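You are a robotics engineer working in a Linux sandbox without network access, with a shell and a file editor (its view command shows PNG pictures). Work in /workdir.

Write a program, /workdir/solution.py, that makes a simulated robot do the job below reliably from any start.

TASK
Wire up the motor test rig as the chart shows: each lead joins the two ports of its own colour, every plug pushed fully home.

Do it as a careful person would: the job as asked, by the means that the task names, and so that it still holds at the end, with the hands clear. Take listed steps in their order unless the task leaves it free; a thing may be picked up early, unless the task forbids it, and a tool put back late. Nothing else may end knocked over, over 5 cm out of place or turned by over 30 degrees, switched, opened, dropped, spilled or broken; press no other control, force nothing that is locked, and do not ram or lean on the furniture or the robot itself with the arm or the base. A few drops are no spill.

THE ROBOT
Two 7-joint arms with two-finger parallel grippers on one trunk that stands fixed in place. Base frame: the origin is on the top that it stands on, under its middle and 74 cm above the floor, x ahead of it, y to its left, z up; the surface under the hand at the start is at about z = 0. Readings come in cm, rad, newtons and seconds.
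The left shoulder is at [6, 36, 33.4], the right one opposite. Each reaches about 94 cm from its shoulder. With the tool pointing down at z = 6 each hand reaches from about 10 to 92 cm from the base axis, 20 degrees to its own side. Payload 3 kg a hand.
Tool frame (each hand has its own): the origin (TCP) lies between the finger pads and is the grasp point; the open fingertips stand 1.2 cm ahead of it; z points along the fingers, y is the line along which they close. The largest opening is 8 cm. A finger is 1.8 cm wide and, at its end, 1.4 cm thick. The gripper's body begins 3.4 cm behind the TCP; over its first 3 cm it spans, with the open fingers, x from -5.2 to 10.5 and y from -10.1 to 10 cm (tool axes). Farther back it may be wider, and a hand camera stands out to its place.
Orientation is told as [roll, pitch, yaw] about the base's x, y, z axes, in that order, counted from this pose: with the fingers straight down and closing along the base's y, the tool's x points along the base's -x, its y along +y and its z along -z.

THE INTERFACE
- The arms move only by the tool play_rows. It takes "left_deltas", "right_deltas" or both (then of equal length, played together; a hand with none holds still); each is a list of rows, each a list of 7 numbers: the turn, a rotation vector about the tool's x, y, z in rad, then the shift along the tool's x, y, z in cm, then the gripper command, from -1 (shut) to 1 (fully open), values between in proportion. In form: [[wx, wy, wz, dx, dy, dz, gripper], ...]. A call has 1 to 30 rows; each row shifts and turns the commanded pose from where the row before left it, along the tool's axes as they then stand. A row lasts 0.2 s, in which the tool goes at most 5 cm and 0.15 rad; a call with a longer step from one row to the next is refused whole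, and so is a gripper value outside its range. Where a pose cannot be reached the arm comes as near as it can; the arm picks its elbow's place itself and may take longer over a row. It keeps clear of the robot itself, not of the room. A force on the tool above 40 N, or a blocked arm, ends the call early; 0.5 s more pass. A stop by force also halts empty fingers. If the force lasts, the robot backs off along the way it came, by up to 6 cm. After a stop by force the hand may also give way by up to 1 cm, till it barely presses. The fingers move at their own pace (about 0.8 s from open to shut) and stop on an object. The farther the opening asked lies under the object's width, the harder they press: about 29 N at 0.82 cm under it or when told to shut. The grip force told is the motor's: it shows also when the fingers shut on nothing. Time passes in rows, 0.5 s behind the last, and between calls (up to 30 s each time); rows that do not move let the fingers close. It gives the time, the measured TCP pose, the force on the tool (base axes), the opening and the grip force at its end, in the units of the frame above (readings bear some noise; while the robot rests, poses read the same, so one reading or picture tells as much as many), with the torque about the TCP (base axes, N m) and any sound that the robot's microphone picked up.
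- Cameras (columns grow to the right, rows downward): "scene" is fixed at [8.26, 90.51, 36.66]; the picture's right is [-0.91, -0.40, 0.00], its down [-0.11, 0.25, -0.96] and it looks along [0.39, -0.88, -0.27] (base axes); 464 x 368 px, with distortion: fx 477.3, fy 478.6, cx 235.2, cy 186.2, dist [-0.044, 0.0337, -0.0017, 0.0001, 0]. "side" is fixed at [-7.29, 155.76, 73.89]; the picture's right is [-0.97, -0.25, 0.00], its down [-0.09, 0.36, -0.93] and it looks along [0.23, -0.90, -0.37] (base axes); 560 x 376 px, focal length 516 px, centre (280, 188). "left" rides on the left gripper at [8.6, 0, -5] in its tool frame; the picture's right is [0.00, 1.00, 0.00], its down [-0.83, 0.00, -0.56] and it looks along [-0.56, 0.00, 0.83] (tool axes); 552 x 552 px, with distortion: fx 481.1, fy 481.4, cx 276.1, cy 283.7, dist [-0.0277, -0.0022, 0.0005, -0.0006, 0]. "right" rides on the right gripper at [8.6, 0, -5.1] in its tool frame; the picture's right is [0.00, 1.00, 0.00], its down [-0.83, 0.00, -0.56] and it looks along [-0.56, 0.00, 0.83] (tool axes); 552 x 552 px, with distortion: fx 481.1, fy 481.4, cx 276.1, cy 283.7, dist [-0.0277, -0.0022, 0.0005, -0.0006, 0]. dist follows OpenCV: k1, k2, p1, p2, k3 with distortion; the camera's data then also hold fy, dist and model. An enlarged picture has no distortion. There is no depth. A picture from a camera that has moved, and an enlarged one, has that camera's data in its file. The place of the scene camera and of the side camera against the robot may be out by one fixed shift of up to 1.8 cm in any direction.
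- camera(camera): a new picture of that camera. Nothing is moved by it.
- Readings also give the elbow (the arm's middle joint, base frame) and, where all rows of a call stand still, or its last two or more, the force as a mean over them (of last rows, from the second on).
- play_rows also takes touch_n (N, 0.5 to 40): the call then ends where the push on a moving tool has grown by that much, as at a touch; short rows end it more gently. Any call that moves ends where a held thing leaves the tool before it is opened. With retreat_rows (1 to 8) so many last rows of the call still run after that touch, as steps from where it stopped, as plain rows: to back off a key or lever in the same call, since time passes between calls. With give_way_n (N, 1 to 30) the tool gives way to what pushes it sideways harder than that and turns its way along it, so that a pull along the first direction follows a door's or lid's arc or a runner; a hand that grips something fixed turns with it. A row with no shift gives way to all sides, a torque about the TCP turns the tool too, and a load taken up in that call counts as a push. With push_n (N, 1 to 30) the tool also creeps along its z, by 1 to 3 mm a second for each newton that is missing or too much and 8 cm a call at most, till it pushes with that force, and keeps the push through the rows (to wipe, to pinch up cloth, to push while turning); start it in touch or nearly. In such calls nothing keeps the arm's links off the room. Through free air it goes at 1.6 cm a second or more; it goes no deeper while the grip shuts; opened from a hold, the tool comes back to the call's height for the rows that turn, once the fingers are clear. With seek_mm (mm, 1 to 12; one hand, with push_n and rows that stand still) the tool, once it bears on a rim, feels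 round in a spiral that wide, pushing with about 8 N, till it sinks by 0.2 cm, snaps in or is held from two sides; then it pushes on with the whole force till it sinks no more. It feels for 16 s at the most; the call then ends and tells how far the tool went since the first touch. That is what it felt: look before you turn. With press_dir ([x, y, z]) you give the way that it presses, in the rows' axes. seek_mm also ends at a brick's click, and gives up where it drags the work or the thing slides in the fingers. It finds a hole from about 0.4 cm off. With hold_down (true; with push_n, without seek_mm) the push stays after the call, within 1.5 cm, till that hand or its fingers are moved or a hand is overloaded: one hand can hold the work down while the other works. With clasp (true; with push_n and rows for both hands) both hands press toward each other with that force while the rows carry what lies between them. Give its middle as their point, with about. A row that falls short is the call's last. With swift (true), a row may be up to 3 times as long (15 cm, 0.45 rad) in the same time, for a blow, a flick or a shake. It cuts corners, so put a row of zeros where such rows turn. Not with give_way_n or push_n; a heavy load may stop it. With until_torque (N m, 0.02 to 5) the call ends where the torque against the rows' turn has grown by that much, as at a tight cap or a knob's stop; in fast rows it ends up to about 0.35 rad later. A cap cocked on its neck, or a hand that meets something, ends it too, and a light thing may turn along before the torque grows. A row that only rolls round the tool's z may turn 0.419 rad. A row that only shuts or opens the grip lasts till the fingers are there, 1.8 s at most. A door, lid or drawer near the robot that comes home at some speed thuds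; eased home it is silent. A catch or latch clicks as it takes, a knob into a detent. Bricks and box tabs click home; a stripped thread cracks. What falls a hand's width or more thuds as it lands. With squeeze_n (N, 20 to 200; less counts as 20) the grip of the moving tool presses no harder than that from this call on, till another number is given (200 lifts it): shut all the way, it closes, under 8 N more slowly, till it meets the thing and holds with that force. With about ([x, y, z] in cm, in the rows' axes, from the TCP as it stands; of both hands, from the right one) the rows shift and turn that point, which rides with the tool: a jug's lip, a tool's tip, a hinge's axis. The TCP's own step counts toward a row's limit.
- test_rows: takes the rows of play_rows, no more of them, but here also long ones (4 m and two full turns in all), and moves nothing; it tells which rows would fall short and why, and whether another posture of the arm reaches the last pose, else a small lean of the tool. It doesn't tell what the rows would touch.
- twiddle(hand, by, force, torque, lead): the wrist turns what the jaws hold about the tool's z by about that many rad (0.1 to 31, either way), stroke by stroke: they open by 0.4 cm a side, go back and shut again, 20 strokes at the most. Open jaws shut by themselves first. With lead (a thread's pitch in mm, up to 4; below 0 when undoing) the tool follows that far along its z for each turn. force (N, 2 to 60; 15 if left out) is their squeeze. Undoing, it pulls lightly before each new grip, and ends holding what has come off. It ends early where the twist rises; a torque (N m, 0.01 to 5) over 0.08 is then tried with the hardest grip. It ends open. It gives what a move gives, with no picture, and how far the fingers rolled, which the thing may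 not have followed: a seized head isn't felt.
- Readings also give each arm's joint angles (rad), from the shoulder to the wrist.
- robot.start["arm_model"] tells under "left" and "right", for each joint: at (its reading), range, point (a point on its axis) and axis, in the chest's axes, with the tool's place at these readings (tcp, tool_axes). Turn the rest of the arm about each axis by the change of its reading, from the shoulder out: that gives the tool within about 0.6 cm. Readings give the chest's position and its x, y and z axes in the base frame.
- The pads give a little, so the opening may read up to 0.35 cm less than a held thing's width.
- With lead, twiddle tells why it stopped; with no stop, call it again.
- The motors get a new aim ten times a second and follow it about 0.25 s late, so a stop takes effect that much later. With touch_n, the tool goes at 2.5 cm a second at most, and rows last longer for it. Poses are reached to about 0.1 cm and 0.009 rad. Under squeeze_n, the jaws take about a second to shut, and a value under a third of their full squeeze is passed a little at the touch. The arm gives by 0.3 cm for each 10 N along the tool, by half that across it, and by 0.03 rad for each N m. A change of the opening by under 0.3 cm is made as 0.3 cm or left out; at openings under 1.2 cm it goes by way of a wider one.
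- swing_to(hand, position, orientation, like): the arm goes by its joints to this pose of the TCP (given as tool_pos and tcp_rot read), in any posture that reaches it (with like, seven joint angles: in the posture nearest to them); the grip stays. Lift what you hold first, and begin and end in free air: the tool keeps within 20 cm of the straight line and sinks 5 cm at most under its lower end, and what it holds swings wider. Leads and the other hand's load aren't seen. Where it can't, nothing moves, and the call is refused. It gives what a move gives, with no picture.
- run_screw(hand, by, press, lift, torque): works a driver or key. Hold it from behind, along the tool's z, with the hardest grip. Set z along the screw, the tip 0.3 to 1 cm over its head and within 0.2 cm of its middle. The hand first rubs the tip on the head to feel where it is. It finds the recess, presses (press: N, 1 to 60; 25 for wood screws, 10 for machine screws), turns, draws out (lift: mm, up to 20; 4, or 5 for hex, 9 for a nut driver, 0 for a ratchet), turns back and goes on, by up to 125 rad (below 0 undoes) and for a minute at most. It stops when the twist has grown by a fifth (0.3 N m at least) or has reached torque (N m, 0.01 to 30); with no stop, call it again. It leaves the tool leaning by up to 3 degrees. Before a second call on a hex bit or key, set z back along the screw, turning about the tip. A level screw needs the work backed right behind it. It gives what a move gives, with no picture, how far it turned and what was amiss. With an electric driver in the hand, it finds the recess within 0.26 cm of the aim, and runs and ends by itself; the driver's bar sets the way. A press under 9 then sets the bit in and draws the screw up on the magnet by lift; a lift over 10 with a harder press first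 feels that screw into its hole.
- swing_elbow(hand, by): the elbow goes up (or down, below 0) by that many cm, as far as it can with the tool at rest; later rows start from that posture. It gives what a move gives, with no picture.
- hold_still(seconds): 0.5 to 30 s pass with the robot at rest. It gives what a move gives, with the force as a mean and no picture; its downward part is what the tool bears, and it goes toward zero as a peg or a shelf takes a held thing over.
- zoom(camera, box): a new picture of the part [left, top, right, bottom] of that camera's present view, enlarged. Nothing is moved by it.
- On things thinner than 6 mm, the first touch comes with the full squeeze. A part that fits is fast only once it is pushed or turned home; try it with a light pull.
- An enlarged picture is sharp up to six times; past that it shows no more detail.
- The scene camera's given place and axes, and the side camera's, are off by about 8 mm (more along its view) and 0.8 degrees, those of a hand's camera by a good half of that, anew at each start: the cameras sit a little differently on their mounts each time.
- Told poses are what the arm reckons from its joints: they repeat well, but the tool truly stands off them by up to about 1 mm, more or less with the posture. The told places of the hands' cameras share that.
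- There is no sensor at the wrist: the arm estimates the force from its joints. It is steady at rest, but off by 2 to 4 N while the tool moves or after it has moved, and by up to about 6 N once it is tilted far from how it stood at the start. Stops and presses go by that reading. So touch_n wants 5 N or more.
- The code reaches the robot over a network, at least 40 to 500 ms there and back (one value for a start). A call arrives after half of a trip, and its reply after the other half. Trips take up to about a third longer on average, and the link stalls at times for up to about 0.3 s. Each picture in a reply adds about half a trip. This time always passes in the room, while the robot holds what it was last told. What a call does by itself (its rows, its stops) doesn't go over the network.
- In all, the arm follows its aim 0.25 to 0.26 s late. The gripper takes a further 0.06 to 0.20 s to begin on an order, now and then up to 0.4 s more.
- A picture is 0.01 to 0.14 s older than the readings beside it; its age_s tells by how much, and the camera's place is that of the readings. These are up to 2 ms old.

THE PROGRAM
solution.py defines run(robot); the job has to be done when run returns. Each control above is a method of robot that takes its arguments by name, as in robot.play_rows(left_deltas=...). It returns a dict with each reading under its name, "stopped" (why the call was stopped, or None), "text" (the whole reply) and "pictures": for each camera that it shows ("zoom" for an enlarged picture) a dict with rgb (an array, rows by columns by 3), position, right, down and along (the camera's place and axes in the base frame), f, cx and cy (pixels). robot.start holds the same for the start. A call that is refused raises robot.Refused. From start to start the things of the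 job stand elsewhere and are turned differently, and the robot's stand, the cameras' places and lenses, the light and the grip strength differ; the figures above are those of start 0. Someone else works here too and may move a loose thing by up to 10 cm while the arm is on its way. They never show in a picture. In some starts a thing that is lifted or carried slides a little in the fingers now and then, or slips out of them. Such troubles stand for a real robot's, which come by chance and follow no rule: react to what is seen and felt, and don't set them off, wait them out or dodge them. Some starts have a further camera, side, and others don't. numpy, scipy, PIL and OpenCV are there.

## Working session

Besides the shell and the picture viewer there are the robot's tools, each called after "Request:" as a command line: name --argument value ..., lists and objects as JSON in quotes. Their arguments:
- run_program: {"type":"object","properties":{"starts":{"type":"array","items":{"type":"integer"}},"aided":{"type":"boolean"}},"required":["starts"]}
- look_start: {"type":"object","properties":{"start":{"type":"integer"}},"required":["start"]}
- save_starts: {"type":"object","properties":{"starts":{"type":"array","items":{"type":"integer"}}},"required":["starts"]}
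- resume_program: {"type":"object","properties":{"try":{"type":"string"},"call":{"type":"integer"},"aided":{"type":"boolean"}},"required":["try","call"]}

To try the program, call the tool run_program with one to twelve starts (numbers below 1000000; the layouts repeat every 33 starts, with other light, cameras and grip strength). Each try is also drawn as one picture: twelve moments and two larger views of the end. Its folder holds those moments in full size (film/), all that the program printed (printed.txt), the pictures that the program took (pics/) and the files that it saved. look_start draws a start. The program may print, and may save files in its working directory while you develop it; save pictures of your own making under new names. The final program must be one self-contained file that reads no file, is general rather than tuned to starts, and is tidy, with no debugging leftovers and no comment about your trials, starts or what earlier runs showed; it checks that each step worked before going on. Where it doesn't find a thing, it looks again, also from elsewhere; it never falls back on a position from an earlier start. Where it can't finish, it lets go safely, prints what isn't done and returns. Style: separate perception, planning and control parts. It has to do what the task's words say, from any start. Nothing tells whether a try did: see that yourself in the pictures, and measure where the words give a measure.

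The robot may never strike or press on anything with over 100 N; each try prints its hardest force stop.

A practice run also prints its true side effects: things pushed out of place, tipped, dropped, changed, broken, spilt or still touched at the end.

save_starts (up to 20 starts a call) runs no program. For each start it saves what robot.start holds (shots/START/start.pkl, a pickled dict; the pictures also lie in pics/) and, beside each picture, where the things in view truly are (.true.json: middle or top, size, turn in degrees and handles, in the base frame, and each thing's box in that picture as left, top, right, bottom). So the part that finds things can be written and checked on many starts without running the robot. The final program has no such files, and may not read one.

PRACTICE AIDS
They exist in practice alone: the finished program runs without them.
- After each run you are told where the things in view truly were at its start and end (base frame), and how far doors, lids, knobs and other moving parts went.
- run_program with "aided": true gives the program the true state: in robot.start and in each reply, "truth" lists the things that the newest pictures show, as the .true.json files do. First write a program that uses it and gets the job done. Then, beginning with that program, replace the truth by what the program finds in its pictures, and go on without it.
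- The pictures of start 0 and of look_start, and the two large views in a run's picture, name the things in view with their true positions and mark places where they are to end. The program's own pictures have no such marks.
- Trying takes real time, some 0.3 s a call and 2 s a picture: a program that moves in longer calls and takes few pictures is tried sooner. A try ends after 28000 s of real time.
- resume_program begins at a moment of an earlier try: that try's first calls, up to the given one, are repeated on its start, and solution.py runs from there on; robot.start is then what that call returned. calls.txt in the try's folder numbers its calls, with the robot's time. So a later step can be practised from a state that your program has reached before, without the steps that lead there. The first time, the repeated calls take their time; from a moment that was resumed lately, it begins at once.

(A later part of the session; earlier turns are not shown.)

```bash
cd /workdir && sed -n 1,300p src/g_plans.py
```

```text
CAMERA = make_pose((8.6, 0, -5), np.column_stack([(0, 1, 0), unit((-0.83, 0, -0.56)), unit((-0.56, 0, 0.83))]))
STRAIGHT_DOWN = 34 * DEG        # the tool's pitch at which its camera looks straight down
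HOVER = 5.0
ELBOW_ROOM = 35.0               # an upright tool cannot come nearer to its own shoulder
PICK_OPENING, PINCH_OPENING, TAKE_OPENING, RELEASE_OPENING = 2.0, 3.2, 4.0, 1.7
ROLLS = np.arange(-180, 180, 15) * DEG
GRIP_DEPTHS = (1.3, 0.72, 0.4)
TWIST_STEP = 7 * DEG
FRONT_GRIP = 0.7                # how much of a plug's body lies between the pads that pick it up

# How far out from the port and how high over its seat the hand goes to lay the free plug down.
LAYING_WAY = ((21, 18), (17, 14), (9, 8), (0, HOVER))
BEARINGS = np.array([flat(angle) for angle in np.arange(0, 360, 10) * DEG])

# An errand brings a plug to a port. Either the lead's other plug is home at the anchor, or layings has
# each hand's cost of laying it down at each bearing from the port. curls has that of each bearing for the cable.
Errand = namedtuple("Errand", "shape port anchor_port anchor layings curls")
Pick = namedtuple("Pick", "cost hand way pose hover")
Insertion = namedtuple("Insertion", "cost roll pose hover")
Meeting = namedtuple("Meeting", "cost giving roll hover curl outlet")


def cheapest(costs, count):
    """The indices of the lowest finite costs."""
    order = np.argsort(costs)[:count]
    return order[np.isfinite(costs[order])]


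def viewing_pose(target, distance, yaw, pitch):
    pose = tool_pose((0, 0, 0), yaw, pitch)
    camera = pose @ CAMERA
    return shifted(pose, target - distance * camera[:3, 2] - camera[:3, 3])


def rest_pose(side):
    return tool_pose((37, side * 37, 44), -side * 90 * DEG)


def slanted_poses(side, random, count=50000):
    """Random turns of a tool that points down and toward the other arm."""
    angles = random.uniform((0, 110 * DEG, -np.pi), (np.pi, 165 * DEG, np.pi), (count, 3)) * (-side, 1, 1)
    poses = np.tile(np.eye(4), (count, 1, 1))
    poses[:, :3, :3] = Rotation.from_euler("ZYZ", angles).as_matrix()
    return poses


def inline_hold(shape, depth):
    """A plug that points along the fingers, which reach so deep over its body."""
    return make_pose((0, 0, FINGERTIP + shape.shoulder - depth))


def hand_links(hold, grip):
    """For each roll, where the taker is in the giver's frame as a plug passes from the hold to the grip,
    and the least gap between the hands as the one comes and the other goes."""
    links = hold @ np.array([turn("z", roll) for roll in ROLLS]) @ inverse(grip)
    giver, taker = hand_balls(PICK_OPENING), hand_balls(TAKE_OPENING)
    stages = [backed(links, back) for back in (0, 2, 4)] + [shifted(links, back * UP) for back in (1.5, 3, HOVER)]
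    return links, np.min([ball_gap(giver[None, :, :3], giver[:, 3], apply(stage, taker[:, :3]), taker[:, 3], False)
                          for stage in stages], 0)


def bearing_of(directions):
    """The index of the bearing that is nearest to each direction."""
    return (directions @ BEARINGS.T).argmax(-1)


def turning_cost(anchor):
    """The cost of each rad that an arm turns with a lead in its hand."""
    return 0.2 if anchor is None else 0.6


def laying_costs(layings, curl):
    """The cost of each bearing for the free plug if the cable tends to this side."""
    return layings + 4 * np.arccos(np.clip(BEARINGS @ unit(curl * (1, 1, 0)), -1, 1)) ** 2


class SlotSearch:
    """Where to try next for a slot that should take a blade at the mouth's pose, but may lie a little off."""

    def __init__(self, mouth):
        self.mouth = mouth
        steps = np.arange(-0.48, 0.49, 0.04)
        self.offsets = np.array(list(itertools.product(steps, steps, np.arange(-15, 16, 3) * DEG)))
        self.chances = (1 + ((self.offsets / (0.12, 0.12, 4 * DEG)) ** 2).sum(1) / 5) ** -4

    def best(self):
        x, y, twist = self.offsets[self.chances.argmax()]
        return self.mouth @ make_pose((x, y, 0)) @ turn("z", twist)

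    def rule_out(self, plug):
        for pose in (plug, self.best()):
            tried = inverse(self.mouth) @ pose
            misses = (self.offsets - (*tried[:2, 3], np.arctan2(tried[1, 0], tried[0, 0]))) / (0.09, 0.08, 7 * DEG)
            self.chances *= 1 - (0.9 if pose is plug else 0.3) * np.exp(-(misses ** 2).sum(1) ** 2)


class Planner(Router):
    """Chooses grasps, meetings of the hands, and ways to the ports."""

    def __init__(self, start, room, floor):
        super().__init__(start, room)
        self.floor = floor
        self.mishaps = np.zeros((0, 3))
        self.laid = np.zeros((len(PORTS), len(BEARINGS)))       # the cost of laying a lead as it was laid before
        self.gripped = 0 * self.laid                            # and that of taking a plug as it was tried before
        self.slants = {hand: slanted_poses(arm.side, self.random) for hand, arm in self.arms.items()}
        self.rests = {hand: arm.postures(rest_pose(arm.side)[None])[0][0] for hand, arm in self.arms.items()}

    def note_mishap(self, place):
        self.mishaps = np.vstack([self.mishaps, place])

    def note_laying(self, port, out):
        self.laid[port] += 3 * np.maximum(BEARINGS @ out, 0) ** 8

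    def note_grip(self, port, across):
        self.gripped[port] += 5 * (BEARINGS @ across) ** 4

    @contextlib.contextmanager
    def venture(self, place):
        """Note the place if what is done there fails."""
        try:
            yield
        except Trouble:
            self.note_mishap(place)
            raise

    def dislike(self, places):
        """The cost of trying again where a step has failed."""
        gaps = length((places[..., None, :] - self.mishaps)[..., :2])
        return 3 * np.maximum(1 - gaps / 4, 0).sum(-1)

    def crampedness(self, hand, places, allowance=0):
        """By how much the places lie too near the hand's shoulder."""
        return np.maximum(ELBOW_ROOM - allowance - length((places - self.arms[hand].points[0])[..., :2]), 0)

    def approaches(self, hand, poses, opening, back=0.0, near=None, pull=0.15):
        """For each pose: the posture there, the posture drawn back from it, and their cost."""
        arm = self.arms[hand]
        joints, cost = arm.postures(poses, near, pull)
        hover, reached = arm.follow(joints, backed(poses, back))
        room = np.minimum(self.room_clearance(hand, joints, opening, False), self.room_clearance(hand, hover, opening))
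        cost = cost + arm.strain(hover) + 0.3 * np.maximum(2 - room, 0)
        return joints, hover, np.where(reached & (room > 0.3), cost, np.inf)

    def clear_of_partner(self, hand, joints, opening, partner=None):
        partner = self.rests[other(hand)] if partner is None else partner
        return self.arm_clearance(hand, joints, opening, partner[None], 8) > 2.5

    def follows(self, hand, joints, poses):
        """The postures in which the arm passes through the poses, as far as it freely can."""
        arm, postures = self.arms[hand], [joints]
        for pose in poses:
            joints, reached = arm.follow(postures[-1][None], pose)
            if not reached[0] or arm.margins(joints).min() < min(0.2, arm.margins(postures[0]).min() - 0.02):
                break
            postures.append(joints[0])
        postures = np.array(postures)
        free = (self.room_clearance(hand, postures, 1, False) > 0.3) & self.clear_of_partner(hand, postures, 1)
        return postures[1:][np.cumprod(free[1:]) > 0]

    def lift(self, hand, joints, pose, load, toward=np.zeros(3)):
        """Where to lift a plug to from the pose: the share of the wanted way that the arm can go,
        the tool's pose there, and its posture."""
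        end = apply(pose @ load.hold, (0, 0, -load.shape.end))
        if load.anchor is None:
            way = toward + max(Load.HANG + 0.5 - end[2], 0) * UP
        else:
            way = 3 * unit(load.anchor - end) * (1, 1, 0) + max(9 - end[2], 0) * UP
        first = shifted(pose, min(way[2], 3) * UP)
        best = (0, first, joints)
        for aside in [np.zeros(3)] + [r * length(way) * flat(a * DEG) for r in (0.2, 0.4) for a in range(0, 360, 45)]:
            poses = [first, *straight(first, shifted(pose, way + aside), 2.5)]
            postures = self.follows(hand, joints, poses)
            share = len(postures) / len(poses) - 0.01 * length(aside)
            if share > best[0]:
                best = (share, poses[len(postures) - 1], postures[-1])
            if len(postures) == len(poses):
                break
        return best

    def withdrawal(self, hand, joints, pose, outlet):
        """The opening and the poses with which fingers that have just left a plug get clear of all cables.

        A cable may lie on the top of a pad, so they open wide and step back from the outlet before they rise."""
        for opening, aside in itertools.product((5.5, 3.5, RELEASE_OPENING), (3, 1.5, 0)):
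            corner = pose @ make_pose((-outlet * aside, 0, 0))
            way = chained([pose, corner, backed(corner, 9)], 1.1)
            reach = len(self.follows(hand, joints, way))
            if reach > len(way) - 4 and self.finger_clearance(way, opening).min() > 0.1:
                break
        return opening, way[:max(reach, 4)]

    def retreat(self, hand, state):
        """The tool's pose a few cm back or up from where it is, where the arm has the most room."""
        (joints, opening), partner = state[hand], state[other(hand)]
        arm = self.arms[hand]
        pose = arm.poses(joints[None])[0]
        poses = np.array([shifted(backed(pose, back), up * UP) for back, up in ((4, 0), (3, 3), (0, 4), (0, 0))])
        postures, reached = arm.follow(np.tile(joints, (len(poses), 1)), poses)
        room = np.minimum(self.room_clearance(hand, postures, opening),
                          self.arm_clearance(hand, postures, opening, partner[0][None], partner[1]))
        return poses[np.argmax(np.where(reached & (arm.margins(postures).min(1) > 0.05), room, -np.inf))]

    def headroom(self, pose, load):
        """How far the hand and its plug can go straight down."""
        drops = np.arange(0, pose[2, 3], 0.5)
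        poses = np.array([shifted(pose, -drop * UP) for drop in drops])
        room = np.minimum(self.hand_clearance(self.room.distance, poses, 6), self.room.distance((poses @ load.hold)[:, :3, 3]))
        return drops[max(np.cumprod(room > 0.5).sum() - 1, 0)]

    def finger_clearance(self, poses, opening):
        balls = finger_balls(opening)
        return (self.room.distance(apply(poses, balls[:, :3])) - balls[:, 3]).min(-1)

    # --- picking up --------------------------------------------------------------------------------

    def lowered(self, pose, opening, bites, play):
        """The tool over a thing at the pose's place, with some play left to the room and the fingertips
        past that place by the greater of the bites, or at least by the lesser; or None."""
        poses = np.array([backed(pose, FINGERTIP - past) for past in np.arange(*bites, -0.04)])
        free = np.minimum(self.finger_clearance(poses, opening), self.finger_clearance(poses, 1.1)) > play
        return poses[free.argmax()] if free.any() else None

    def front_grasp(self, shape, plug, flip, lean, bank, play=0.1):
        """The tool's pose that has the pads on the plug's front end. It is square to the plug but for
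        the lean, which is over 0 toward the cable, and banks about it to keep a finger over an edge."""
        pitch = -np.cos(flip) * (lean + np.arcsin(plug[2, 2]))
        place = apply(plug, (0, 0, -shape.pin - FRONT_GRIP / 2))
        pose = tilted(tool_pose(place, np.arctan2(plug[1, 2], plug[0, 2]) + flip, pitch), bank * plug[:3, 2])
        pose = pose @ make_pose((-np.cos(flip) * (PAD - FRONT_GRIP) / 2, 0, 0))
        return self.lowered(pose, PICK_OPENING, (0.6, -0.05), play)

    def clutter(self, tools, opening):
        """The cost of what lies under the open fingers: cables give way, but plugs do not."""
        strip = grid((-1, opening / 2 + 0.05), (1.01, opening / 2 + 1.5), 0.2, FINGERTIP).reshape(-1, 3)
        points = apply(tools, np.vstack([strip, strip * (1, -1, 1)]))
        leads, plugs = (self.floor.sample(points, cover).mean(-1) for cover in self.floor.cover())
        return np.where(plugs < 0.15, 20 * leads + 80 * plugs, np.inf)

    def reachable(self, grasps, opening, back=HOVER):
        """Picks from (cost, way, pose) of grasps, the best first. Places of repeated failures are left out."""
        poses = np.array([pose for *_, pose in grasps]).reshape(-1, 4, 4)
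        dislikes = self.dislike(poses[:, :3, 3])
        fit = (dislikes < 4.5) & (self.hand_clearance(self.room.distance, poses, opening) > 0)
        loops = np.maximum(-self.hand_clearance(self.room.loop_distance, poses, opening), 0)
        costs = np.where(fit, dislikes + self.clutter(poses, opening) + 0.4 * loops, np.inf)
        grasps = ranked((cost + more, way, pose) for (cost, way, pose), more in zip(grasps, costs))[:200]
        picks = []
        for hand in HANDS if grasps else ():
            poses = np.array([pose for *_, pose in grasps])
            joints, hover, strain = self.approaches(hand, poses, opening, back)
            strain += 15 * np.maximum(np.abs(joints[:, 0]) - 1.3, 0)
            strain[~self.clear_of_partner(hand, joints, opening)] = np.inf
            picks += [Pick(cost + more, hand, way, pose, posture)
                      for (cost, way, pose), posture, more in zip(grasps, hover, strain)]
        return ranked(picks)

    def picks(self, shape, plug):
        """The grasps by the plug's front end that leave room for the other hand, the best first."""
        grasps = []
        for flip, lean in itertools.product((0, np.pi), np.arange(-12, 19, 6) * DEG):
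            options = []
            for bank in np.array((0, -8, 8, -16, 16)) * DEG:
                pose = self.front_grasp(shape, plug, flip, lean, bank)
                if pose is not None:
                    bite = FINGERTIP - apply(inverse(pose) @ plug, -(shape.pin + FRONT_GRIP / 2) * UP)[2]
                    options.append((12 * max(0.3 - bite, 0) + 3 * (abs(lean) + abs(bank)), (flip, lean, bank), pose))
            for cost, way, pose in ranked(options)[:2]:
                gaps = hand_links(inverse(pose) @ plug, inline_hold(shape, GRIP_DEPTHS[0]))[1]
                if gaps.max() > 0.7:
                    grasps.append((cost + np.mean(gaps < 0.8), way, pose))
        return self.reachable(grasps, PICK_OPENING)

    def on_lead(self, shape, plug):
        """(place, yaw) of spots anywhere on a loose lead, of which this may be a plug."""
        return [(place + self.room.floor_height(place) * UP, yaw) for place, yaw in self.floor.strands(shape.colour)
                if plug is None or length(place - shape.centre(plug)) < 15]

    @staticmethod
    def at_plug(shape, plug):
        """(place, yaw) of spots on and just behind a plug."""
        return [(place, np.arctan2(plug[1, 2], plug[0, 2]))
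                for place in shape.points(plug, *np.arange(shape.pin + 0.7, shape.end + 2, 0.7))]

    def pinches(self, spots):
        """The grasps of a lead at these spots, the best first.

        Jaws that come in askew turn the lead as they shut; jaws that lean take it with their lower corners."""
        grasps = []
        for (place, yaw), flip, skew, lean in itertools.product(spots, (0, np.pi), np.arange(-45, 46, 15) * DEG,
                                                                np.array((0, 15, -15, 30, -30)) * DEG):
            pose = tool_pose(place, yaw + flip + skew, lean) @ make_pose((0.6 * np.sign(lean), 0, 0))
            pose = self.lowered(pose, PINCH_OPENING, (1.6, -0.05 if lean else 0.1), 0.02)
            if pose is not None:
                cramped = max(8 - self.room.distance(backed(pose, 8)[:3, 3]), 0)
                grasps.append((2 * abs(skew) + 5 * abs(lean) + 0.2 * cramped, None, pose))
        return self.reachable(grasps, PINCH_OPENING, 3)

    def useful_picks(self, errand, plug, curl):
        """The grasps from which the plug can be brought to its port, the best first."""
```

```bash
cd /workdir && sed -n 300,570p src/g_plans.py
```

```text
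        """The grasps from which the plug can be brought to its port, the best first."""
        picks, tried = [], set()
        takers = {hand: self.takers_grip(other(hand), errand) for hand in HANDS}
        for pick in self.picks(errand.shape, plug):
            if (pick.hand, pick.way[0]) not in tried and takers[pick.hand]:
                tried.add((pick.hand, pick.way[0]))
                load = Load(errand.shape, inverse(pick.pose) @ plug, errand.anchor, curl @ pick.pose[:3, :3])
                share, _, joints = self.lift(pick.hand, pick.hover, pick.pose, load)
                for meeting in self.meetings(pick.hand, joints, load, errand, *takers[pick.hand], tries=30)[:1]:
                    picks.append(pick._replace(cost=pick.cost + 6 * (1 - share) + meeting.cost))
        return ranked(picks)

    # --- plugging in -------------------------------------------------------------------------------

    def errand(self, shape, port, anchor_port):
        """The cable should keep off the open ports, and tend to where the lead's other plug is to be."""
        place, anchor = self.room.port(port), None if anchor_port is None else self.room.port(anchor_port)
        roots = np.array([place] if anchor is None else [place, (place + anchor) / 2])
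        cables = (roots[:, None, None] + np.arange(2, 8)[:, None, None] * BEARINGS).reshape(-1, len(BEARINGS), 3)
        curls = sum(np.maximum(1 - length((cables - self.room.port(index))[..., :2]).min(0) / 3, 0)
                    for index in range(len(PORTS)) if index != port and index not in self.room.seated)
        if anchor is not None:
            curls = curls + np.maximum(BEARINGS @ unit(place - anchor), 0)
            return Errand(shape, port, anchor_port, anchor, None, dict.fromkeys(HANDS, curls))
        costs, starts = self.layings(shape, port), place + LAYING_WAY[0][0] * BEARINGS
        layings = {hand: costs + 1.5 * self.crampedness(hand, starts, 5) for hand in HANDS}
        curls = {hand: curls + [laying_costs(layings[hand], curl).min() for curl in BEARINGS] for hand in HANDS}
        return Errand(shape, port, None, None, layings, curls)

    def insertions(self, hand, errand, hold, rolls, near=None, curl=None, play=-0.15):
        """The ways to push a held plug home that leave the fingers so much play, the best first."""
        seat = seated_pose(self.room.rig, errand.port, errand.shape)
        poses = np.array([seat @ turn("z", roll) @ inverse(hold) for roll in rolls])
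        fingers = self.finger_clearance(poses, RELEASE_OPENING)
        rolls, poses, fingers = (np.array(column)[fingers > play] for column in (rolls, poses, fingers))
        if not len(poses):
            return []
        joints, hover, cost = self.approaches(hand, poses, RELEASE_OPENING, HOVER, near, turning_cost(errand.anchor))
        cost[~self.clear_of_partner(hand, joints, RELEASE_OPENING)] = np.inf
        cost += np.maximum(0.5 - fingers, 0) + 20 * np.maximum(0.1 - fingers, 0)
        if curl is not None:
            cost += errand.curls[hand][bearing_of(poses[:, :3, :3] @ curl)]
            cost += self.winding(hand, near, hover, curl, errand)
        return ranked(map(Insertion, cost, rolls, poses, hover))

    def winding(self, hand, starts, goals, curls, errand):
        """The cost of winding a cable that leads to the anchor round the fingers, on each way between postures."""
        if errand.anchor is None:
            return 0.0
        ways = np.linspace(starts + 0 * goals, goals, 16)
        anchors = apply(inverse(self.arms[hand].poses(ways.reshape(-1, 7))), errand.anchor + 3 * UP)
        angles = np.angle((anchors @ (1, 1j, 0)).reshape(len(ways), -1) / (curls @ (1, 1j, 0)))
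        excess = np.maximum(np.abs(np.unwrap(angles, axis=0)[-1]) - 100 * DEG, 0)
        return 1.5 * excess + 2 * np.maximum(excess - 1, 0) ** 2

    def takers_grip(self, hand, errand):
        """The deepest grip that leaves the hand a fair choice of ways to bring the plug home, and those ways."""
        options = []
        for shallowness, depth in enumerate(GRIP_DEPTHS):
            grip = inline_hold(errand.shape, depth)
            insertions = self.insertions(hand, errand, grip, ROLLS, play=0.2)
            if insertions:
                options.append((shallowness ** 2 - np.sqrt(len(insertions)), grip, insertions))
        return ranked(options)[0][1:] if options else None

    def entries(self, errand, load, tool, favoured):
        """Ways to bring a plug over its port, each as shifts from the tool's pose at the seat.

        They come straight down and, to push away a cable that may lie there, from the side by turns."""
        shape, mouth = errand.shape, self.room.port(errand.port) + 2 * UP
        last = (shape.pin + 0.4) * UP

        def free(shifts):
            poses = np.array([shifted(tool, by) for by in shifts])
            plug = self.room.distance(shape.points(poses @ load.hold, 0, shape.pin + 0.3, shape.shoulder - 0.5))
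            return ((plug > (0.1, 0.7, 0.7)).all()
                    and (self.hand_clearance(self.room.distance, poses, 2 * shape.radius) > 0.2).all())

        options = []
        for side in BEARINGS[::3]:
            for rise, past in itertools.product((0, 0.3, 0.8, 1.7), (1.2, 0.6, 0)):
                low = (shape.pin + 0.14 + rise) * UP
                if free(low + np.arange(-past, 3.1, 0.3)[:, None] * side):
                    cost = 1.5 * rise - past - side @ favoured - 0.4 * min(self.room.loop_distance(mouth + 3 * side), 2)
                    options.append((cost, side, [3 * side + HOVER * UP, 3 * side + low, low - past * side, low, last]))
                    break
        while True:
            yield [last]
            if options:
                (_, tried, shifts), *rest = ranked(options)
                options = [(cost + 3 * max(side @ tried, 0) ** 2, side, more) for cost, side, more in rest]
                yield shifts

    def twisting(self, hand, joints, tool, tip):
        """Small turns, in the tool's axes, that twist an upright plug to and fro as far as there is room."""
        pivot, reaches = make_pose(apply(tool, tip)), []
        for step in (TWIST_STEP, -TWIST_STEP):
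            poses = np.array([pivot @ turn("z", count * step) @ inverse(pivot) @ tool for count in range(4)])
            room = self.hand_clearance(self.room.distance, poses, 1.1)
            poses = poses[np.cumprod(room > min(room[0] - 0.1, 0.1)) > 0]
            reaches.append(max(len(self.follows(hand, joints, poses[1:])), 1))
        return np.outer(np.repeat((1, -1, 1), (reaches[0], sum(reaches), reaches[1])), TWIST_STEP * tool[2, :3])

    def standing_grasps(self, shape, port):
        """(cost, hand, grip, insertion) of the ways to take a plug in its port, the best first."""
        errand, options, cable = Errand(shape, port, *[None] * 4), [], self.room.seated.pop(port)
        for hand in HANDS:
            grip, insertions = self.takers_grip(hand, errand) or (None, ())
            options += [(way.cost + 4 * abs(way.pose[:3, 1] @ cable) + self.gripped[port, bearing_of(way.pose[:3, 1])],
                         hand, grip, way) for way in insertions]
        self.room.seated[port] = cable
        return ranked(options)

    # --- handing over ------------------------------------------------------------------------------

    def meetings(self, giver, joints, load, errand, grip, insertions, tries=80):
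        """The ways to pass a plug on from the giver in this posture, the best first.

        The taker comes along the plug from behind, with the cable hanging out between its fingers."""
        taker, pull = other(giver), turning_cost(load.anchor)
        now = self.arms[giver].poses(joints[None])[0]
        cost, gives, takes, rolls, cables = self.meeting_poses(giver, load, grip, (now @ load.hold)[:3, 3])
        outlets = np.sign(np.sum(takes[:, :3, 0] * cables, 1))
        curls = ((gives[:, :3, :3] @ load.curl)[:, None] @ takes[:, :3, :3])[:, 0]
        curls = unit(curls + 0.4 * outlets[:, None] * (1, 0, 0))
        onward = np.array([np.where(np.abs(np.sin(rolls - way.roll)) * load.shape.keyed < 0.01, way.cost, np.inf)
                           + errand.curls[taker][bearing_of(curls @ way.pose[:3, :3].T)]
                           + pull * angle_between(takes, way.pose) for way in insertions])
        cost += (outlets > 0) * (4 if load.shape.keyed else 2)          # there the cable may hang before the camera
        guess = cost + onward.min(0) + pull * angle_between(gives, now)
        best = cheapest(guess, 20 * tries)
        for poses, opening in ((gives[best], PICK_OPENING), (takes[best], TAKE_OPENING)):
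            room = self.hand_clearance(self.room.distance, poses, opening)
            loops = self.hand_clearance(self.room.loop_distance, poses, opening)
            for column in (cost, guess):
                column[best] += np.where(room > 0.5, 0.3 * np.maximum(2 - room, 0) + 0.25 * np.maximum(-loops, 0), np.inf)
        best = best[cheapest(guess[best] + self.random.uniform(0, 1, len(best)), tries)]
        if not len(best):
            return []
        ways = [insertions[i] for i in onward[:, best].argmin(0)]
        giving, _, giving_cost = self.approaches(giver, gives[best], PICK_OPENING, HOVER, joints, pull)
        goals = np.array([way.hover for way in ways])
        taking, hover, taking_cost = self.approaches(taker, takes[best], TAKE_OPENING, HOVER, goals, pull)
        taking_cost += self.winding(taker, taking, goals, curls[best], errand)
        giving_cost += self.winding(giver, joints, giving, -load.hold[:3, 2], errand)
        cost = cost[best] + giving_cost + taking_cost + [
            way.cost + errand.curls[taker][bearing_of(way.pose[:3, :3] @ curl)] for way, curl in zip(ways, curls[best])]
        cost[self.arm_clearance(taker, taking, TAKE_OPENING, giving, PICK_OPENING, False) < 0.3] = np.inf
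        return ranked(map(Meeting, cost, giving, rolls[best], hover, curls[best], outlets[best]))

    def meeting_poses(self, giver, load, grip, near):
        """Random meetings in which the hands form a V: their cost, the giver's and the taker's poses,
        the taker's roll about the plug, and which way the cable hangs."""
        side = self.arms[giver].side
        links, gaps = hand_links(load.hold, grip)
        choice = self.random.choice(np.flatnonzero(gaps >= min(gaps.max(), 0.8)), len(self.slants[giver]))
        gives = self.slants[giver]
        pointing = (gives[:, :3, :3] @ links[choice, :3, 2:3])[..., 0]
        fit = (pointing[:, 2] < -0.3) & (side * pointing[:, 1] > -0.1) & (gaps[choice] > 0.4)
        gives, choice = gives[fit], choice[fit]
        plugs = gives @ load.hold
        cost, ends, cables = self.meeting_places(load, plugs[:, :3, 2], near)
        gives = shifted(gives, ends - apply(plugs, (0, 0, -load.shape.end)))
        takes = gives @ links[choice]
        askew = np.abs(np.sum(unit(np.cross(plugs[:, :3, 2], cables)) * takes[:, :3, 0], 1))
        cost += 2 * askew + side * (gives[:, 1, 2] - takes[:, 1, 2]) + 0.6 * np.maximum(2 - gaps[choice], 0)
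        fit = np.isfinite(cost) & (askew < 0.6)
        return cost[fit], gives[fit], takes[fit], ROLLS[choice[fit]], cables[fit]

    def meeting_places(self, load, axes, near):
        """Random places for the ends of plugs that point along the axes: their cost, the places,
        and which way the cable hangs."""
        if load.anchor is None:
            ends = self.random.uniform((18, -28, Load.HANG), (42, 28, Load.HANG + 4), axes.shape)
            cables = np.tile(-UP, (len(axes), 1))
            cost = 0.4 * np.maximum(7 - self.room.rig_distance(ends * (1, 1, 0)), 0)
        else:
            ends = load.anchor + self.random.uniform((-14, -14, 6), (14, 14, 17), axes.shape)
            cables = unit(unit(load.anchor + 3 * UP - ends) - 0.5 * UP)
            span = length(ends - 2 * axes - load.anchor - 5 * UP)
            cost = np.where(span < 14, 0.15 * np.abs(span - 11), np.inf)
        doubling = np.maximum(np.sum(axes * cables, 1) - 0.45, 0) + np.maximum(-axes[:, 2] - 0.55, 0)
        return cost + 0.08 * length(ends - near) + 5 * doubling, ends, cables

    # --- laying the free end down ------------------------------------------------------------------

    def awkwardness(self, colour, places, yaws):
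        """How hard a plug would be to take that lay at each place and pointed along its yaw."""
        heights = self.room.floor_height(places)
        tools = np.array([tool_pose(place + 1.5 * flat(yaw) + (height + 1.9) * UP, yaw)
                          for place, yaw, height in zip(places, yaws, heights)])
        rooms = [self.hand_clearance(self.room.distance, tools @ turn("z", flip), PICK_OPENING) for flip in (0, np.pi)]
        return (8 * (np.max(rooms, 0) < 0.3) + 1 * (np.min(rooms, 0) < 0.3) + 2 * heights + self.dislike(places)
                + 6 * self.floor.sample(places, self.floor.crowding(colour))
                + 0.5 * np.maximum(2 - self.room.loop_distance(places + 3 * UP), 0))

    def layings(self, shape, port):
        """For each bearing from the port, the cost of laying the lead's free plug down there.
        The plug comes to rest some way off that bearing, so the neighbouring ones count too."""
        foot, yaws = self.room.port(port) * (1, 1, 0), np.arctan2(BEARINGS[:, 1], BEARINGS[:, 0])
        costs = np.mean([self.awkwardness(shape.colour, foot + far * BEARINGS, yaws) for far in (9, 11, 13, 15)], 0)
        weights = np.maximum(BEARINGS @ BEARINGS.T - np.cos(45 * DEG), 0)
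        track = foot + np.arange(10, 25)[:, None, None] * BEARINGS
        costs = weights @ costs / weights.sum(1) + 2 * self.floor.sample(track, self.floor.crowding(shape.colour)).mean(0)
        return np.where(self.room.distance(track + 1.5 * UP).min(0) > 0.9, costs + self.laid[port], np.inf)

    def lay_downs(self, hand, errand, insertions, curl):
        """Ways to the port that draw the lead's free plug over a bare patch till it lies there, the best
        first. Each is its first posture, its poses, and the insertion that it leads to."""
        options, tries = [], np.zeros(len(BEARINGS))
        for way in insertions:
            costs = laying_costs(errand.layings[hand], way.pose[:3, :3] @ curl)
            options += [(way.cost + cost - costs.min(), bearing, way) for bearing, cost in enumerate(costs)]
        for _, bearing, way in ranked(options):
            out, tries[bearing] = BEARINGS[bearing], tries[bearing] + 1
            for lean in np.array((0, 20, 40)) * DEG if tries[bearing] < 6 else ():
                poses = [shifted(tilted(way.pose, np.cross(out, UP) * lean * far / 21), far * out + z * UP)
                         for far, z in LAYING_WAY]
                backward = chained(poses[::-1], 4)
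                postures = self.follows(hand, way.hover, backward)
                if len(postures) == len(backward):
                    yield postures[-1], poses, way
                    break

    def bare_patches(self, colour, near):
        """Where a loose lead may be laid: the cost, the place of its held part, and the way it is drawn there."""
        places, yaws = grid((8, -36), (48, 37), 2, 0), np.arange(0, 360, 45) * DEG
        costs = np.mean([self.awkwardness(colour, places.reshape(-1, 3), np.full(places[..., 0].size, yaw))
                         for yaw in yaws[::2]], 0).reshape(places.shape[:2])
        costs = np.float32(costs + 0.3 * np.maximum(18 - places[..., 0], 0))
        patches = []
        for place, yaw in itertools.product(places[1:-1:2, 1:-1:2].reshape(-1, 3), yaws):
            strip = place + apply(turn("z", yaw), grid((-18, -4), (4.1, 4.1), 2, 0).reshape(-1, 3))
            cells = (strip - places[0, 0])[:, 1::-1] / 2
            if (cells >= 0).all() and (cells <= np.array(costs.shape[::-1]) - 1).all():
                patches.append((2 * lookup(costs, cells).mean() + 0.06 * length(place - near), place, flat(yaw)))
        return ranked(patches)

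    def patches_around(self, load, near):
        """The same for a plug whose lead is plugged in at its other end."""
        outs = np.tile(BEARINGS, (4, 1))
        places = load.anchor * (1, 1, 0) + np.repeat((10, 12, 14, 16), len(BEARINGS))[:, None] * outs
        yaws = np.arctan2(outs[:, 1], outs[:, 0])
        costs = np.mean([self.awkwardness(load.shape.colour, places + off, yaws) for off in ring(2.5, 6)], 0)
        free = np.min([self.room.distance(places + far * outs + 1.5 * UP) for far in (-2, 0, 2)], 0) > 0.9
        return ranked(zip(np.where(free, costs + 0.15 * length(places - near), np.inf), places, outs))

    def set_downs(self, hand, joints, load):
        """Ways to put a held lead on the table, the best first: each its first posture and its poses."""
        near = self.arms[hand].poses(joints[None])[0, :3, 3] * (1, 1, 0)
        if load.anchor is None:
            patches, run, drop = self.bare_patches(load.shape.colour, near), 16, Load.HANG
        else:
            patches, run, drop = self.patches_around(load, near), 2, 6
        patches = [(cost + 0.5 * self.crampedness(hand, place - np.outer((0, run), out)).max(), place, out)
                   for cost, place, out in patches]
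        for _, place, out in ranked(patches)[:40]:
            height = self.room.floor_height(place) + max(FINGERTIP, load.hold[2, 3]) + 0.5
            poses = np.array([tool_pose(height * UP, yaw) for yaw in np.arange(0, 360, 30) * DEG])
            poses = shifted(poses, place - load.shape.centre(poses @ load.hold) * (1, 1, 0))
            low, _, cost = self.approaches(hand, poses, 6, HOVER, joints, turning_cost(load.anchor))
            cost -= 2 * (poses @ load.hold)[:, :3, 2] @ out
            for _, posture, pose in ranked(zip(cost, low, poses))[:3]:
                way = [shifted(pose, drop * UP - run * out), shifted(pose, 2 * UP - out), pose]
                backward = chained(way[::-1], 4)
                postures = self.follows(hand, posture, backward)
                if len(postures) == len(backward):
                    yield postures[-1], way
                    break
```

```bash
cd /workdir && cat src/f_room.py; sed -n 215,289p src/d3_plugs.py
```

```text
class Room:
    """What stands around the hands. Distances have each thing's safety margin taken off."""

    def __init__(self):
        self.rig = None
        self.chart = None
        self.seated = {}        # the ports that hold a plug: the direction in which its cable leaves
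        self.pairs = []         # the pairs of ports that a lead is to join

    def chart_distance(self, points):
        if self.chart is None:
            x, side, z = points[..., 0] - 45, -np.inf, points[..., 2]
        else:
            x, y, z = np.moveaxis(apply(inverse(self.chart), points), -1, 0)
            side = np.abs(y) - CHART_WIDTH / 2
        face = z * np.sin(CHART_LEAN) - x * np.cos(CHART_LEAN)
        outside = np.stack(np.broadcast_arrays(face, side, z - CHART_HEIGHT), -1)
        return length(np.maximum(outside, 0)) + np.minimum(outside.max(-1), 0) - 1.0

    def rig_distance(self, points):
        if self.rig is None:
            return points[..., 2] - 6
        local = apply(inverse(self.rig), points)
        distances = [box_distance(local, *box) for box in [RIG_PLATE] + RIG_PARTS]
        distances += [box_distance(local, port, port + 3.0 * UP) - 0.6 for port in PORT_PLACES[list(self.seated)]]
        return np.min(distances, 0)

    def port(self, index):
        return apply(self.rig, PORT_PLACES[index])

    def loop_distance(self, points):
        """The distance from where the plugged leads may stand; they yield, but are best kept away from."""
        distances = [np.full(points.shape[:-1], 99.0)]
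        for ports in (ports for ports in self.pairs if set(ports) <= set(self.seated)):
            corners = np.array([self.port(port) + far * self.seated[port] for port in ports for far in (0, 6)])
            distances.append(box_distance(points, corners.min(0), corners.max(0) + 5 * UP) - 2)
        return np.min(distances, 0)

    @staticmethod
    def fixed_distance(points):
        """The table, the robot's stand and the bounds of the work space."""
        x, y, z = np.moveaxis(points, -1, 0)
        mirrored = np.stack([x, np.abs(y), z], -1)
        return np.min([z, y + 53, 74 - x,
                       box_distance(points, (-20, -2, 0), (2, 2, 12)) - 3.8,
                       box_distance(points, (-30, 0, 0), (-3, 0, 100)) - 5.5,
                       box_distance(mirrored, (-5, 36, 0), (6, 36, 8)) - 10.5,
                       box_distance(mirrored, (6, 36, 0), (6, 36, 30)) - 10.1,
                       length(mirrored - (6, 36, 33)) - 14.0,
                       box_distance(points, (14, 41, 0), (80, 80, 3.5)),
                       box_distance(points, (14, 52, 0), (80, 80, 14)),
                       box_distance(points, (47, 41, 0), (80, 80, 27))], 0)

    def distance(self, points):
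        return np.min([self.fixed_distance(points), self.chart_distance(points), self.rig_distance(points)], 0)

    def floor_height(self, points):
        """The height of the table or of the rig's plate under the points."""
        return RIG_PLATE[1][2] * (box_distance(apply(inverse(self.rig), points) * (1, 1, 0), *RIG_PLATE) < 0.02)

    def in_sight(self, points, eye):
        """Whether nothing stands on the points or between them and the eye."""
        rays = unit(eye - points)
        return np.min([self.distance(points + d * rays) for d in np.arange(0, 5, 0.7)], 0) > -0.1


class Load:
    """A plug in a hand. Its lead either hangs free or ends in a port, the anchor."""

    HANG = 25.0
    TETHER = CABLE_LENGTH - 4.5

    def __init__(self, shape, hold, anchor=None, curl=np.zeros(3), outlet=0):
        self.shape, self.hold, self.anchor = shape, hold, anchor
        self.curl = curl        # the side to which the cable tends, in the tool's axes
        self.outlet = outlet    # the sign of the tool's x where the cable comes out from between the fingers

    def leeway(self, room, poses):
        """How far the hand may still go before the plug strikes, the cable pulls, or its free end catches."""
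        tip, end = np.moveaxis(self.shape.points(poses @ self.hold, 0, self.shape.end), 1, 0)
        rows = [room.distance(tip) - 2, room.loop_distance(tip)]
        if self.anchor is not None:
            return rows + [self.TETHER - length(end - self.anchor - 3.3 * UP)]
        foot = end - 21 * UP
        return rows + [end[:, 2] - self.HANG,
                       np.min([room.rig_distance(foot), room.loop_distance(foot), room.chart_distance(foot)], 0) - 3]


class Router:
    """Checks postures against the room and the other arm, and finds ways between them."""

    ROOMY = 1.5

    def __init__(self, start, room):
        self.arms = {hand: Arm(start, hand) for hand in HANDS}
        self.room = room
        self.random = np.random.default_rng(0)

    def room_clearance(self, hand, joints, opening, fingers=True):
        centres, radii = self.arms[hand].balls(joints, opening)
        return (self.room.distance(centres) - radii)[:, 0 if fingers else FINGER_BALLS:-1].min(1)

    @staticmethod
    def hand_clearance(distance, poses, opening):
        balls = hand_balls(opening)
        return (distance(apply(poses, balls[:, :3])) - balls[:, 3]).min(-1)

    def arm_clearance(self, hand, joints, opening, partner_joints, partner_opening, fingers=True):
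        return ball_gap(*self.arms[hand].balls(joints, opening),
                        *self.arms[other(hand)].balls(partner_joints, partner_opening), fingers)

    def route(self, hand, state, goal, load=None):
        """Postures on a free way from the arm's state to the goal posture, or None.

        state gives each hand's (joints, opening)."""
        arm = self.arms[hand]
        (start, opening), (partner, partner_opening) = state[hand], state[other(hand)]

        def measures(joints):
            poses, points, _ = arm.frames(joints)
            return np.array([self.room_clearance(hand, joints, opening) - self.ROOMY,
                             self.arm_clearance(hand, joints, opening, partner[None], partner_opening) - 2.5,
                             10 * (arm.margins(joints).min(1) - 0.12),
                             points[:, 3, 1] * arm.side - 12,
                             self.hand_clearance(self.room.loop_distance, poses, opening),
                             *(load.leeway(self.room, poses) if load else ())])

        floor = np.minimum(measures(np.array([start, goal])).min(1) - 0.15, 0)

        def faults(joints, spare=0.0):
            return length(np.maximum(floor[:, None] + spare - measures(joints), 0).T)

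        ways = [joint_line(start, goal)]
        while faults(ways[-1][::4]).any() or faults(ways[-1]).any():
            if len(ways) == 40:
                ways.sort(key=lambda way: faults(way[::3]).sum())
                eased = (way for trial in ways[:4] if (way := self.eased(trial, faults)) is not None)
                return next((self.corners(arm, way, faults) for way in eased), None)
            ways.append(self.trial_way(arm, start, goal, min(len(ways) / 20, 1.0)))
        return self.corners(arm, ways[-1], faults)

    @staticmethod
    def eased(way, faults):
        """The way bent, step by step, till it has no faults; or None."""
        share = np.linspace(0, 1, len(way))
        spare = np.tile(1.2 * np.sqrt(share * (1 - share)), 8)
        for round_ in range(30):
            probes = way + 0.01 * np.eye(8, 7, -1)[:, None]
            levels = faults(probes.reshape(-1, 7), spare).reshape(8, -1)
            slopes = (levels[1:] - levels[0]).T / 0.01
            moves = -slopes * (levels[0] / ((slopes ** 2).sum(1) + 9))[:, None]
            blend = np.exp(-((share[:, None] - share) / (0.1 + 0.1 * (round_ % 2))) ** 2) * (levels[0] + 0.01)
            moves = blend @ moves / blend.sum(1, keepdims=True) * np.minimum(8 * share * (1 - share), 1)[:, None]
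            way = way + moves / max(1, np.abs(moves).max() / 0.15)
            way[1:-1] = (way[:-2] + 6 * way[1:-1] + way[2:]) / 8
            run = np.r_[0, np.cumsum(length(np.diff(way, axis=0)))]
            way = np.column_stack([np.interp(share * run[-1], run, joint) for joint in way.T])
            if not faults(way).any():
                return way
        return None

    def trial_way(self, arm, start, goal, spread):
        """A way on which the tool keeps to a straight line but for a random bulge."""
        joints = joint_line(start, goal)
        share = np.linspace(0, 1, len(joints))[:, None]
        bulge = np.sin(np.pi * share) ** self.random.uniform(0.6, 1)
        ends = arm.poses(np.array([start, goal]))[:, :3, 3]
        detour = self.random.normal((-3, 3 * arm.side, 5), 7) * spread * self.random.uniform()
        places = ends[0] + share * (ends[1] - ends[0]) + bulge * detour
        inner = (joints + bulge * self.random.normal(0, 0.5 * spread, 7))[1:-1]
        for _ in range(4):
            goals = arm.poses(inner)
            goals[:, :3, 3] = places[1:-1]
            inner = arm.step(inner, goals, turning=0.15)[0]
        return np.vstack([start, inner, goal])

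    @staticmethod
    def corners(arm, way, faults):
        """As few postures of the way as keep each swing between them short and free."""
        corners, at = [], 0
        while at < len(way) - 1:
            to = len(way) - 1
            while to > at + 1:
                if np.abs(way[to] - way[at]).max() < 1.3:
                    line = joint_line(way[at], way[to])
                    heights = arm.poses(line)[:, 2, 3]
                    if heights.min() > min(heights[0], heights[-1]) - 3 and not faults(line).any():
                        break
                to = at + max(1, (to - at) * 4 // 5)
            corners.append(way[to])
            at = to
        return corners


def joint_line(start, goal):
    return np.linspace(start, goal, int(np.clip(np.abs(goal - start).max() / 0.04, 12, 70)))
    rough, _ = polish(score, np.zeros(5), np.array(spread), np.random.default_rng(0), count=250)
    near, far = (fit_plug([view], [doubt], shape, guess, spread, first) for first in (0.0, rough))
    pose, (fit,) = far if far[1][0] > near[1][0] + 0.1 else near
    return pose @ inverse(guess) @ hold, fit


def track_blade(views, shape, hold):
    """Like fit_blade, for a held plug; of the two rolls that look alike, it keeps to the hold's."""
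    seen, fit = fit_blade(views, [0.02] * len(views), shape, squared(hold), (0.25, 0.15, 0.25, 0.03, 0.15))
    return seen @ turn("z", np.pi * (seen[:3, 0] @ hold[:3, 0] < 0)), fit


def locate_resting_plug(views, shape, guess, room):
    """A plug's pose from a view from above and others from the side, and the share of its outline
    that fits. Unless they show otherwise, it lies flat."""
    middle, yaw = shape.centre(guess), np.arctan2(guess[1, 2], guess[0, 2])
    ray, doubts = views[0].place - middle, [1e-3] + [0.05] * (len(views) - 1)
    rises, slopes = grid((-0.6, -48 * DEG), (3.5, 49 * DEG), (0.15, 6 * DEG), 0).reshape(-1, 3).T[:2]
    options = []
    for pointing in (yaw, yaw + np.pi):
        poses = lying_poses(middle + rises[:, None] * ray / ray[2], pointing, shape, slopes)
        scores = sum(plug_scores(view, shape, poses)[0] for view in views) - 0.05 * (np.abs(rises) + np.abs(slopes))
        free, fits = fit_plug(views, doubts, shape, poses[scores.argmax()], (0.3, 0.3, 0.4, 0.15, 0.15))
        centre = shape.centre(free)
        rest = room.floor_height(centre) + shape.radius
        level = lying_poses((*centre[:2], rest), [np.arctan2(free[1, 2], free[0, 2])], shape)[0]
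        level, level_fits = fit_plug(views, doubts, shape, level, (0.04, 0.4, 0.4, 0.1, 0.02))
        raised = (abs(free[2, 2]) > 0.08 or centre[2] > rest + 0.2) and sum(fits) > sum(level_fits) + 0.08
        pose, fits = (free, fits) if raised else (level, level_fits)
        likeness = sum(plug_scores(view, shape, pose[None])[0][0] for view in views)
        options.append((sum(fits) + likeness, pose, np.mean(fits)))
    return max(options, key=lambda option: option[0])[1:]


def resting_roll(views, shape, plug):
    """By how much a lying plug has to be turned about its axis to have its blade as the views show it."""
    seen, _ = fit_blade(views, [1e-3] + [0.05] * (len(views) - 1), shape, plug, (0.05, 0.05, 0.05, 0.02, 0.02))
    return np.arctan2(seen[:3, 0] @ plug[:3, 1], seen[:3, 0] @ plug[:3, 0])


class PortWatch:
    """What close views from one side after another show of a port and of the plug in it."""

    HOME = 0.1          # a plug that stands higher than this over its seat is not home

    def __init__(self, port, shape):
        self.port, self.shape = port, shape
        self.open = False
        self.fits, self.rises, self.weights = [], [], []

    def take_in(self, view, rig):
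        """Measure the plug against the port's disc, which leaves out the errors of the camera's place."""
        self.open |= hole_contrast(view, rig, self.port, self.shape.keyed) > 0.38
        place = apply(rig, PORT_PLACES[self.port])
        offset = locate_discs(view, place[None], 0.2, 0.45)[0] - place
        seen = length(offset) < 0.35
        seat = shifted(seated_pose(rig, self.port, self.shape), offset if seen else np.zeros(3))
        pose, (fit,) = max((fit_plug([view], [0.01 if seen else 0.08], self.shape, shifted(seat, rise * UP),
                                     (0.02, 0.02, 0.3, 0.01, 0.01), 0.0, (0.2, 0.12, 0.1)) for rise in (0, 0.4, 0.8)),
                           key=lambda result: result[1])
        self.fits.append(fit)
        self.rises.append((pose - seat)[2, 3])
        self.weights.append(max(fit - 0.42, 0.01) * length(unit(view.place - place)[:2]) * (1 if seen else 0.2))

    def is_plain(self, weight):
        """Whether the port is open, or views of so much weight agree that its plug is home."""
        return self.open or np.dot(self.weights, np.where(np.abs(self.rises) < self.HOME, 1, -2)) > weight

    def is_empty(self):
        return self.open or np.median(self.fits) < 0.43

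    def rise(self):
        order = np.argsort(self.rises)
        sums = np.cumsum(np.take(self.weights, order))
        return self.rises[order[np.searchsorted(sums, sums[-1] / 2)]]
```

```bash
cd /workdir && sed -n 316,376p src/i_job.py; cat dev/b.sh; cat dev/sub.py; cat dev/t.py
```

```text
    def unplug(self, errand):
        """Draw a plug out of the errand's port; tells with which hand."""
        hand = self.grasp_standing(errand)
        self.draw_out(hand, errand.port)
        toward = 0.8 * (self.spots[errand.shape.colour] - self.room.port(errand.port)) * (1, 1, 0)
        self.take_up(hand, self.loads[hand], toward)
        return hand

    def grasp_standing(self, errand, rise=0.0):
        """Take hold of the plug in the errand's port, so that its cable runs out between the fingers;
        tells with which hand."""
        for _, hand, grip, way in self.planner.standing_grasps(errand.shape, errand.port)[:4]:
            self.rest(other(hand))
            self.hands.fingers(hand, RELEASE_OPENING + 1)
            if self.go(hand, way.hover):
                break
        else:
            raise Trouble("there is no way to the plug in its port")
        self.room.rig = self.rigs[hand]
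        plug = shifted(seated_pose(self.room.rig, errand.port, errand.shape), rise * UP)
        pose = plug @ turn("z", way.roll) @ inverse(grip)
        self.planner.note_grip(errand.port, pose[:3, 1])
        self.grasp(hand, pose, RELEASE_OPENING, (0.8, 1.35), 2.3)
        curl = self.room.seated[errand.port] @ pose[:3, :3]
        hold = inverse(pose) @ plug if errand.shape.keyed else grip
        self.loads[hand] = Load(errand.shape, hold, errand.anchor, curl, np.sign(curl[0]))
        return hand

    def draw_out(self, hand, port):
        del self.room.seated[port]
        self.hands.shift(hand, 2.5 * UP, 0.25)
        self.hands.pops = 0

    def hover(self, pick):
        self.rest(other(pick.hand))
        self.hands.fingers(pick.hand, PICK_OPENING + 1.5)
        if not self.go(pick.hand, pick.hover):
            raise Trouble("there is no way to the lead")

    def grasp(self, hand, pose, opening, widths, slow=1.4):
        """Come in along the fingers and shut them; what they hold has to be as wide as expected."""
        self.hands.opening[hand] = opening
        self.hands.slide(hand, backed(pose, slow), 1.2)
        self.hands.touch(hand, pose, 12, 0.25)
        if length((self.hands.pose(hand) - pose)[:3, 3]) > 0.4:
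            raise Trouble("something is in the fingers' way")
        self.hands.fingers(hand, 0)
        if self.hands.reading["stopped"]:
            self.hands.back(hand, 0.08)
            self.hands.fingers(hand, 0)
        if not widths[0] < self.hands.width(hand) < widths[1]:
            raise Trouble("the grasp missed")

    def take_up(self, hand, load, toward=np.zeros(3)):
        self.loads[hand] = load
        self.floor.forget(load.shape.colour)
        pose = self.hands.pose(hand)
        _, top, _ = self.planner.lift(hand, self.hands.joints(hand), pose, load, toward)
        rise = min(top[2, 3] - pose[2, 3], 3)
        self.hands.trace(hand, [shifted(pose, rise * UP), top], 1.5, exact=False)

#!/bin/bash
cd /workdir; python3 dev/build.py dev/x_dev.py dev/x_res.py dev/${1:-x_t1}.py; python3 dev/smoke.py 2>&1 | tail -8; python3 -m pyflakes solution.py 2>/dev/null | grep undefined
def sub(f,a,b):
    f='/workdir/src/'+f; s=open(f).read(); assert s.count(a)==1,(f,a[:60],s.count(a)); open(f,'w').write(s.replace(a,b))
def between(f,a,z,b):
    f='/workdir/src/'+f; s=open(f).read(); assert s.count(a)==1,(f,a,s.count(a)); i=s.index(a); j=s.index(z,i+len(a)); open(f,'w').write(s[:i]+b+s[j:])
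#!/usr/bin/env python3
# t.py RUN call [before] [after] : log lines around a call
import sys,re
run,call=sys.argv[1],int(sys.argv[2]); b=int(sys.argv[3]) if len(sys.argv)>3 else 15; a=int(sys.argv[4]) if len(sys.argv)>4 else 2
on=False
for l in open(f'/workdir/runs/{run}/log.txt'):
    m=re.match(r'\s+#(\d+) ',l)
    if m:
        n=int(m.group(1)); on=call-b<=n<=call+a
    if on:
        l=re.sub(r' cpu \d+','',l.rstrip()); l=l.replace("{'push_n': 30, 'seek_mm': 4}",'PRESS').replace('it sank and bears again, or is held from two sides','sank').replace('(the readings are from after the stop)','')
        l=re.sub(r"\{'camera': '(\w)\w+'.*",r'\1',l); l=re.sub(r'\s+',' ',l).replace('[ ','[')
        print(l[:170])
```

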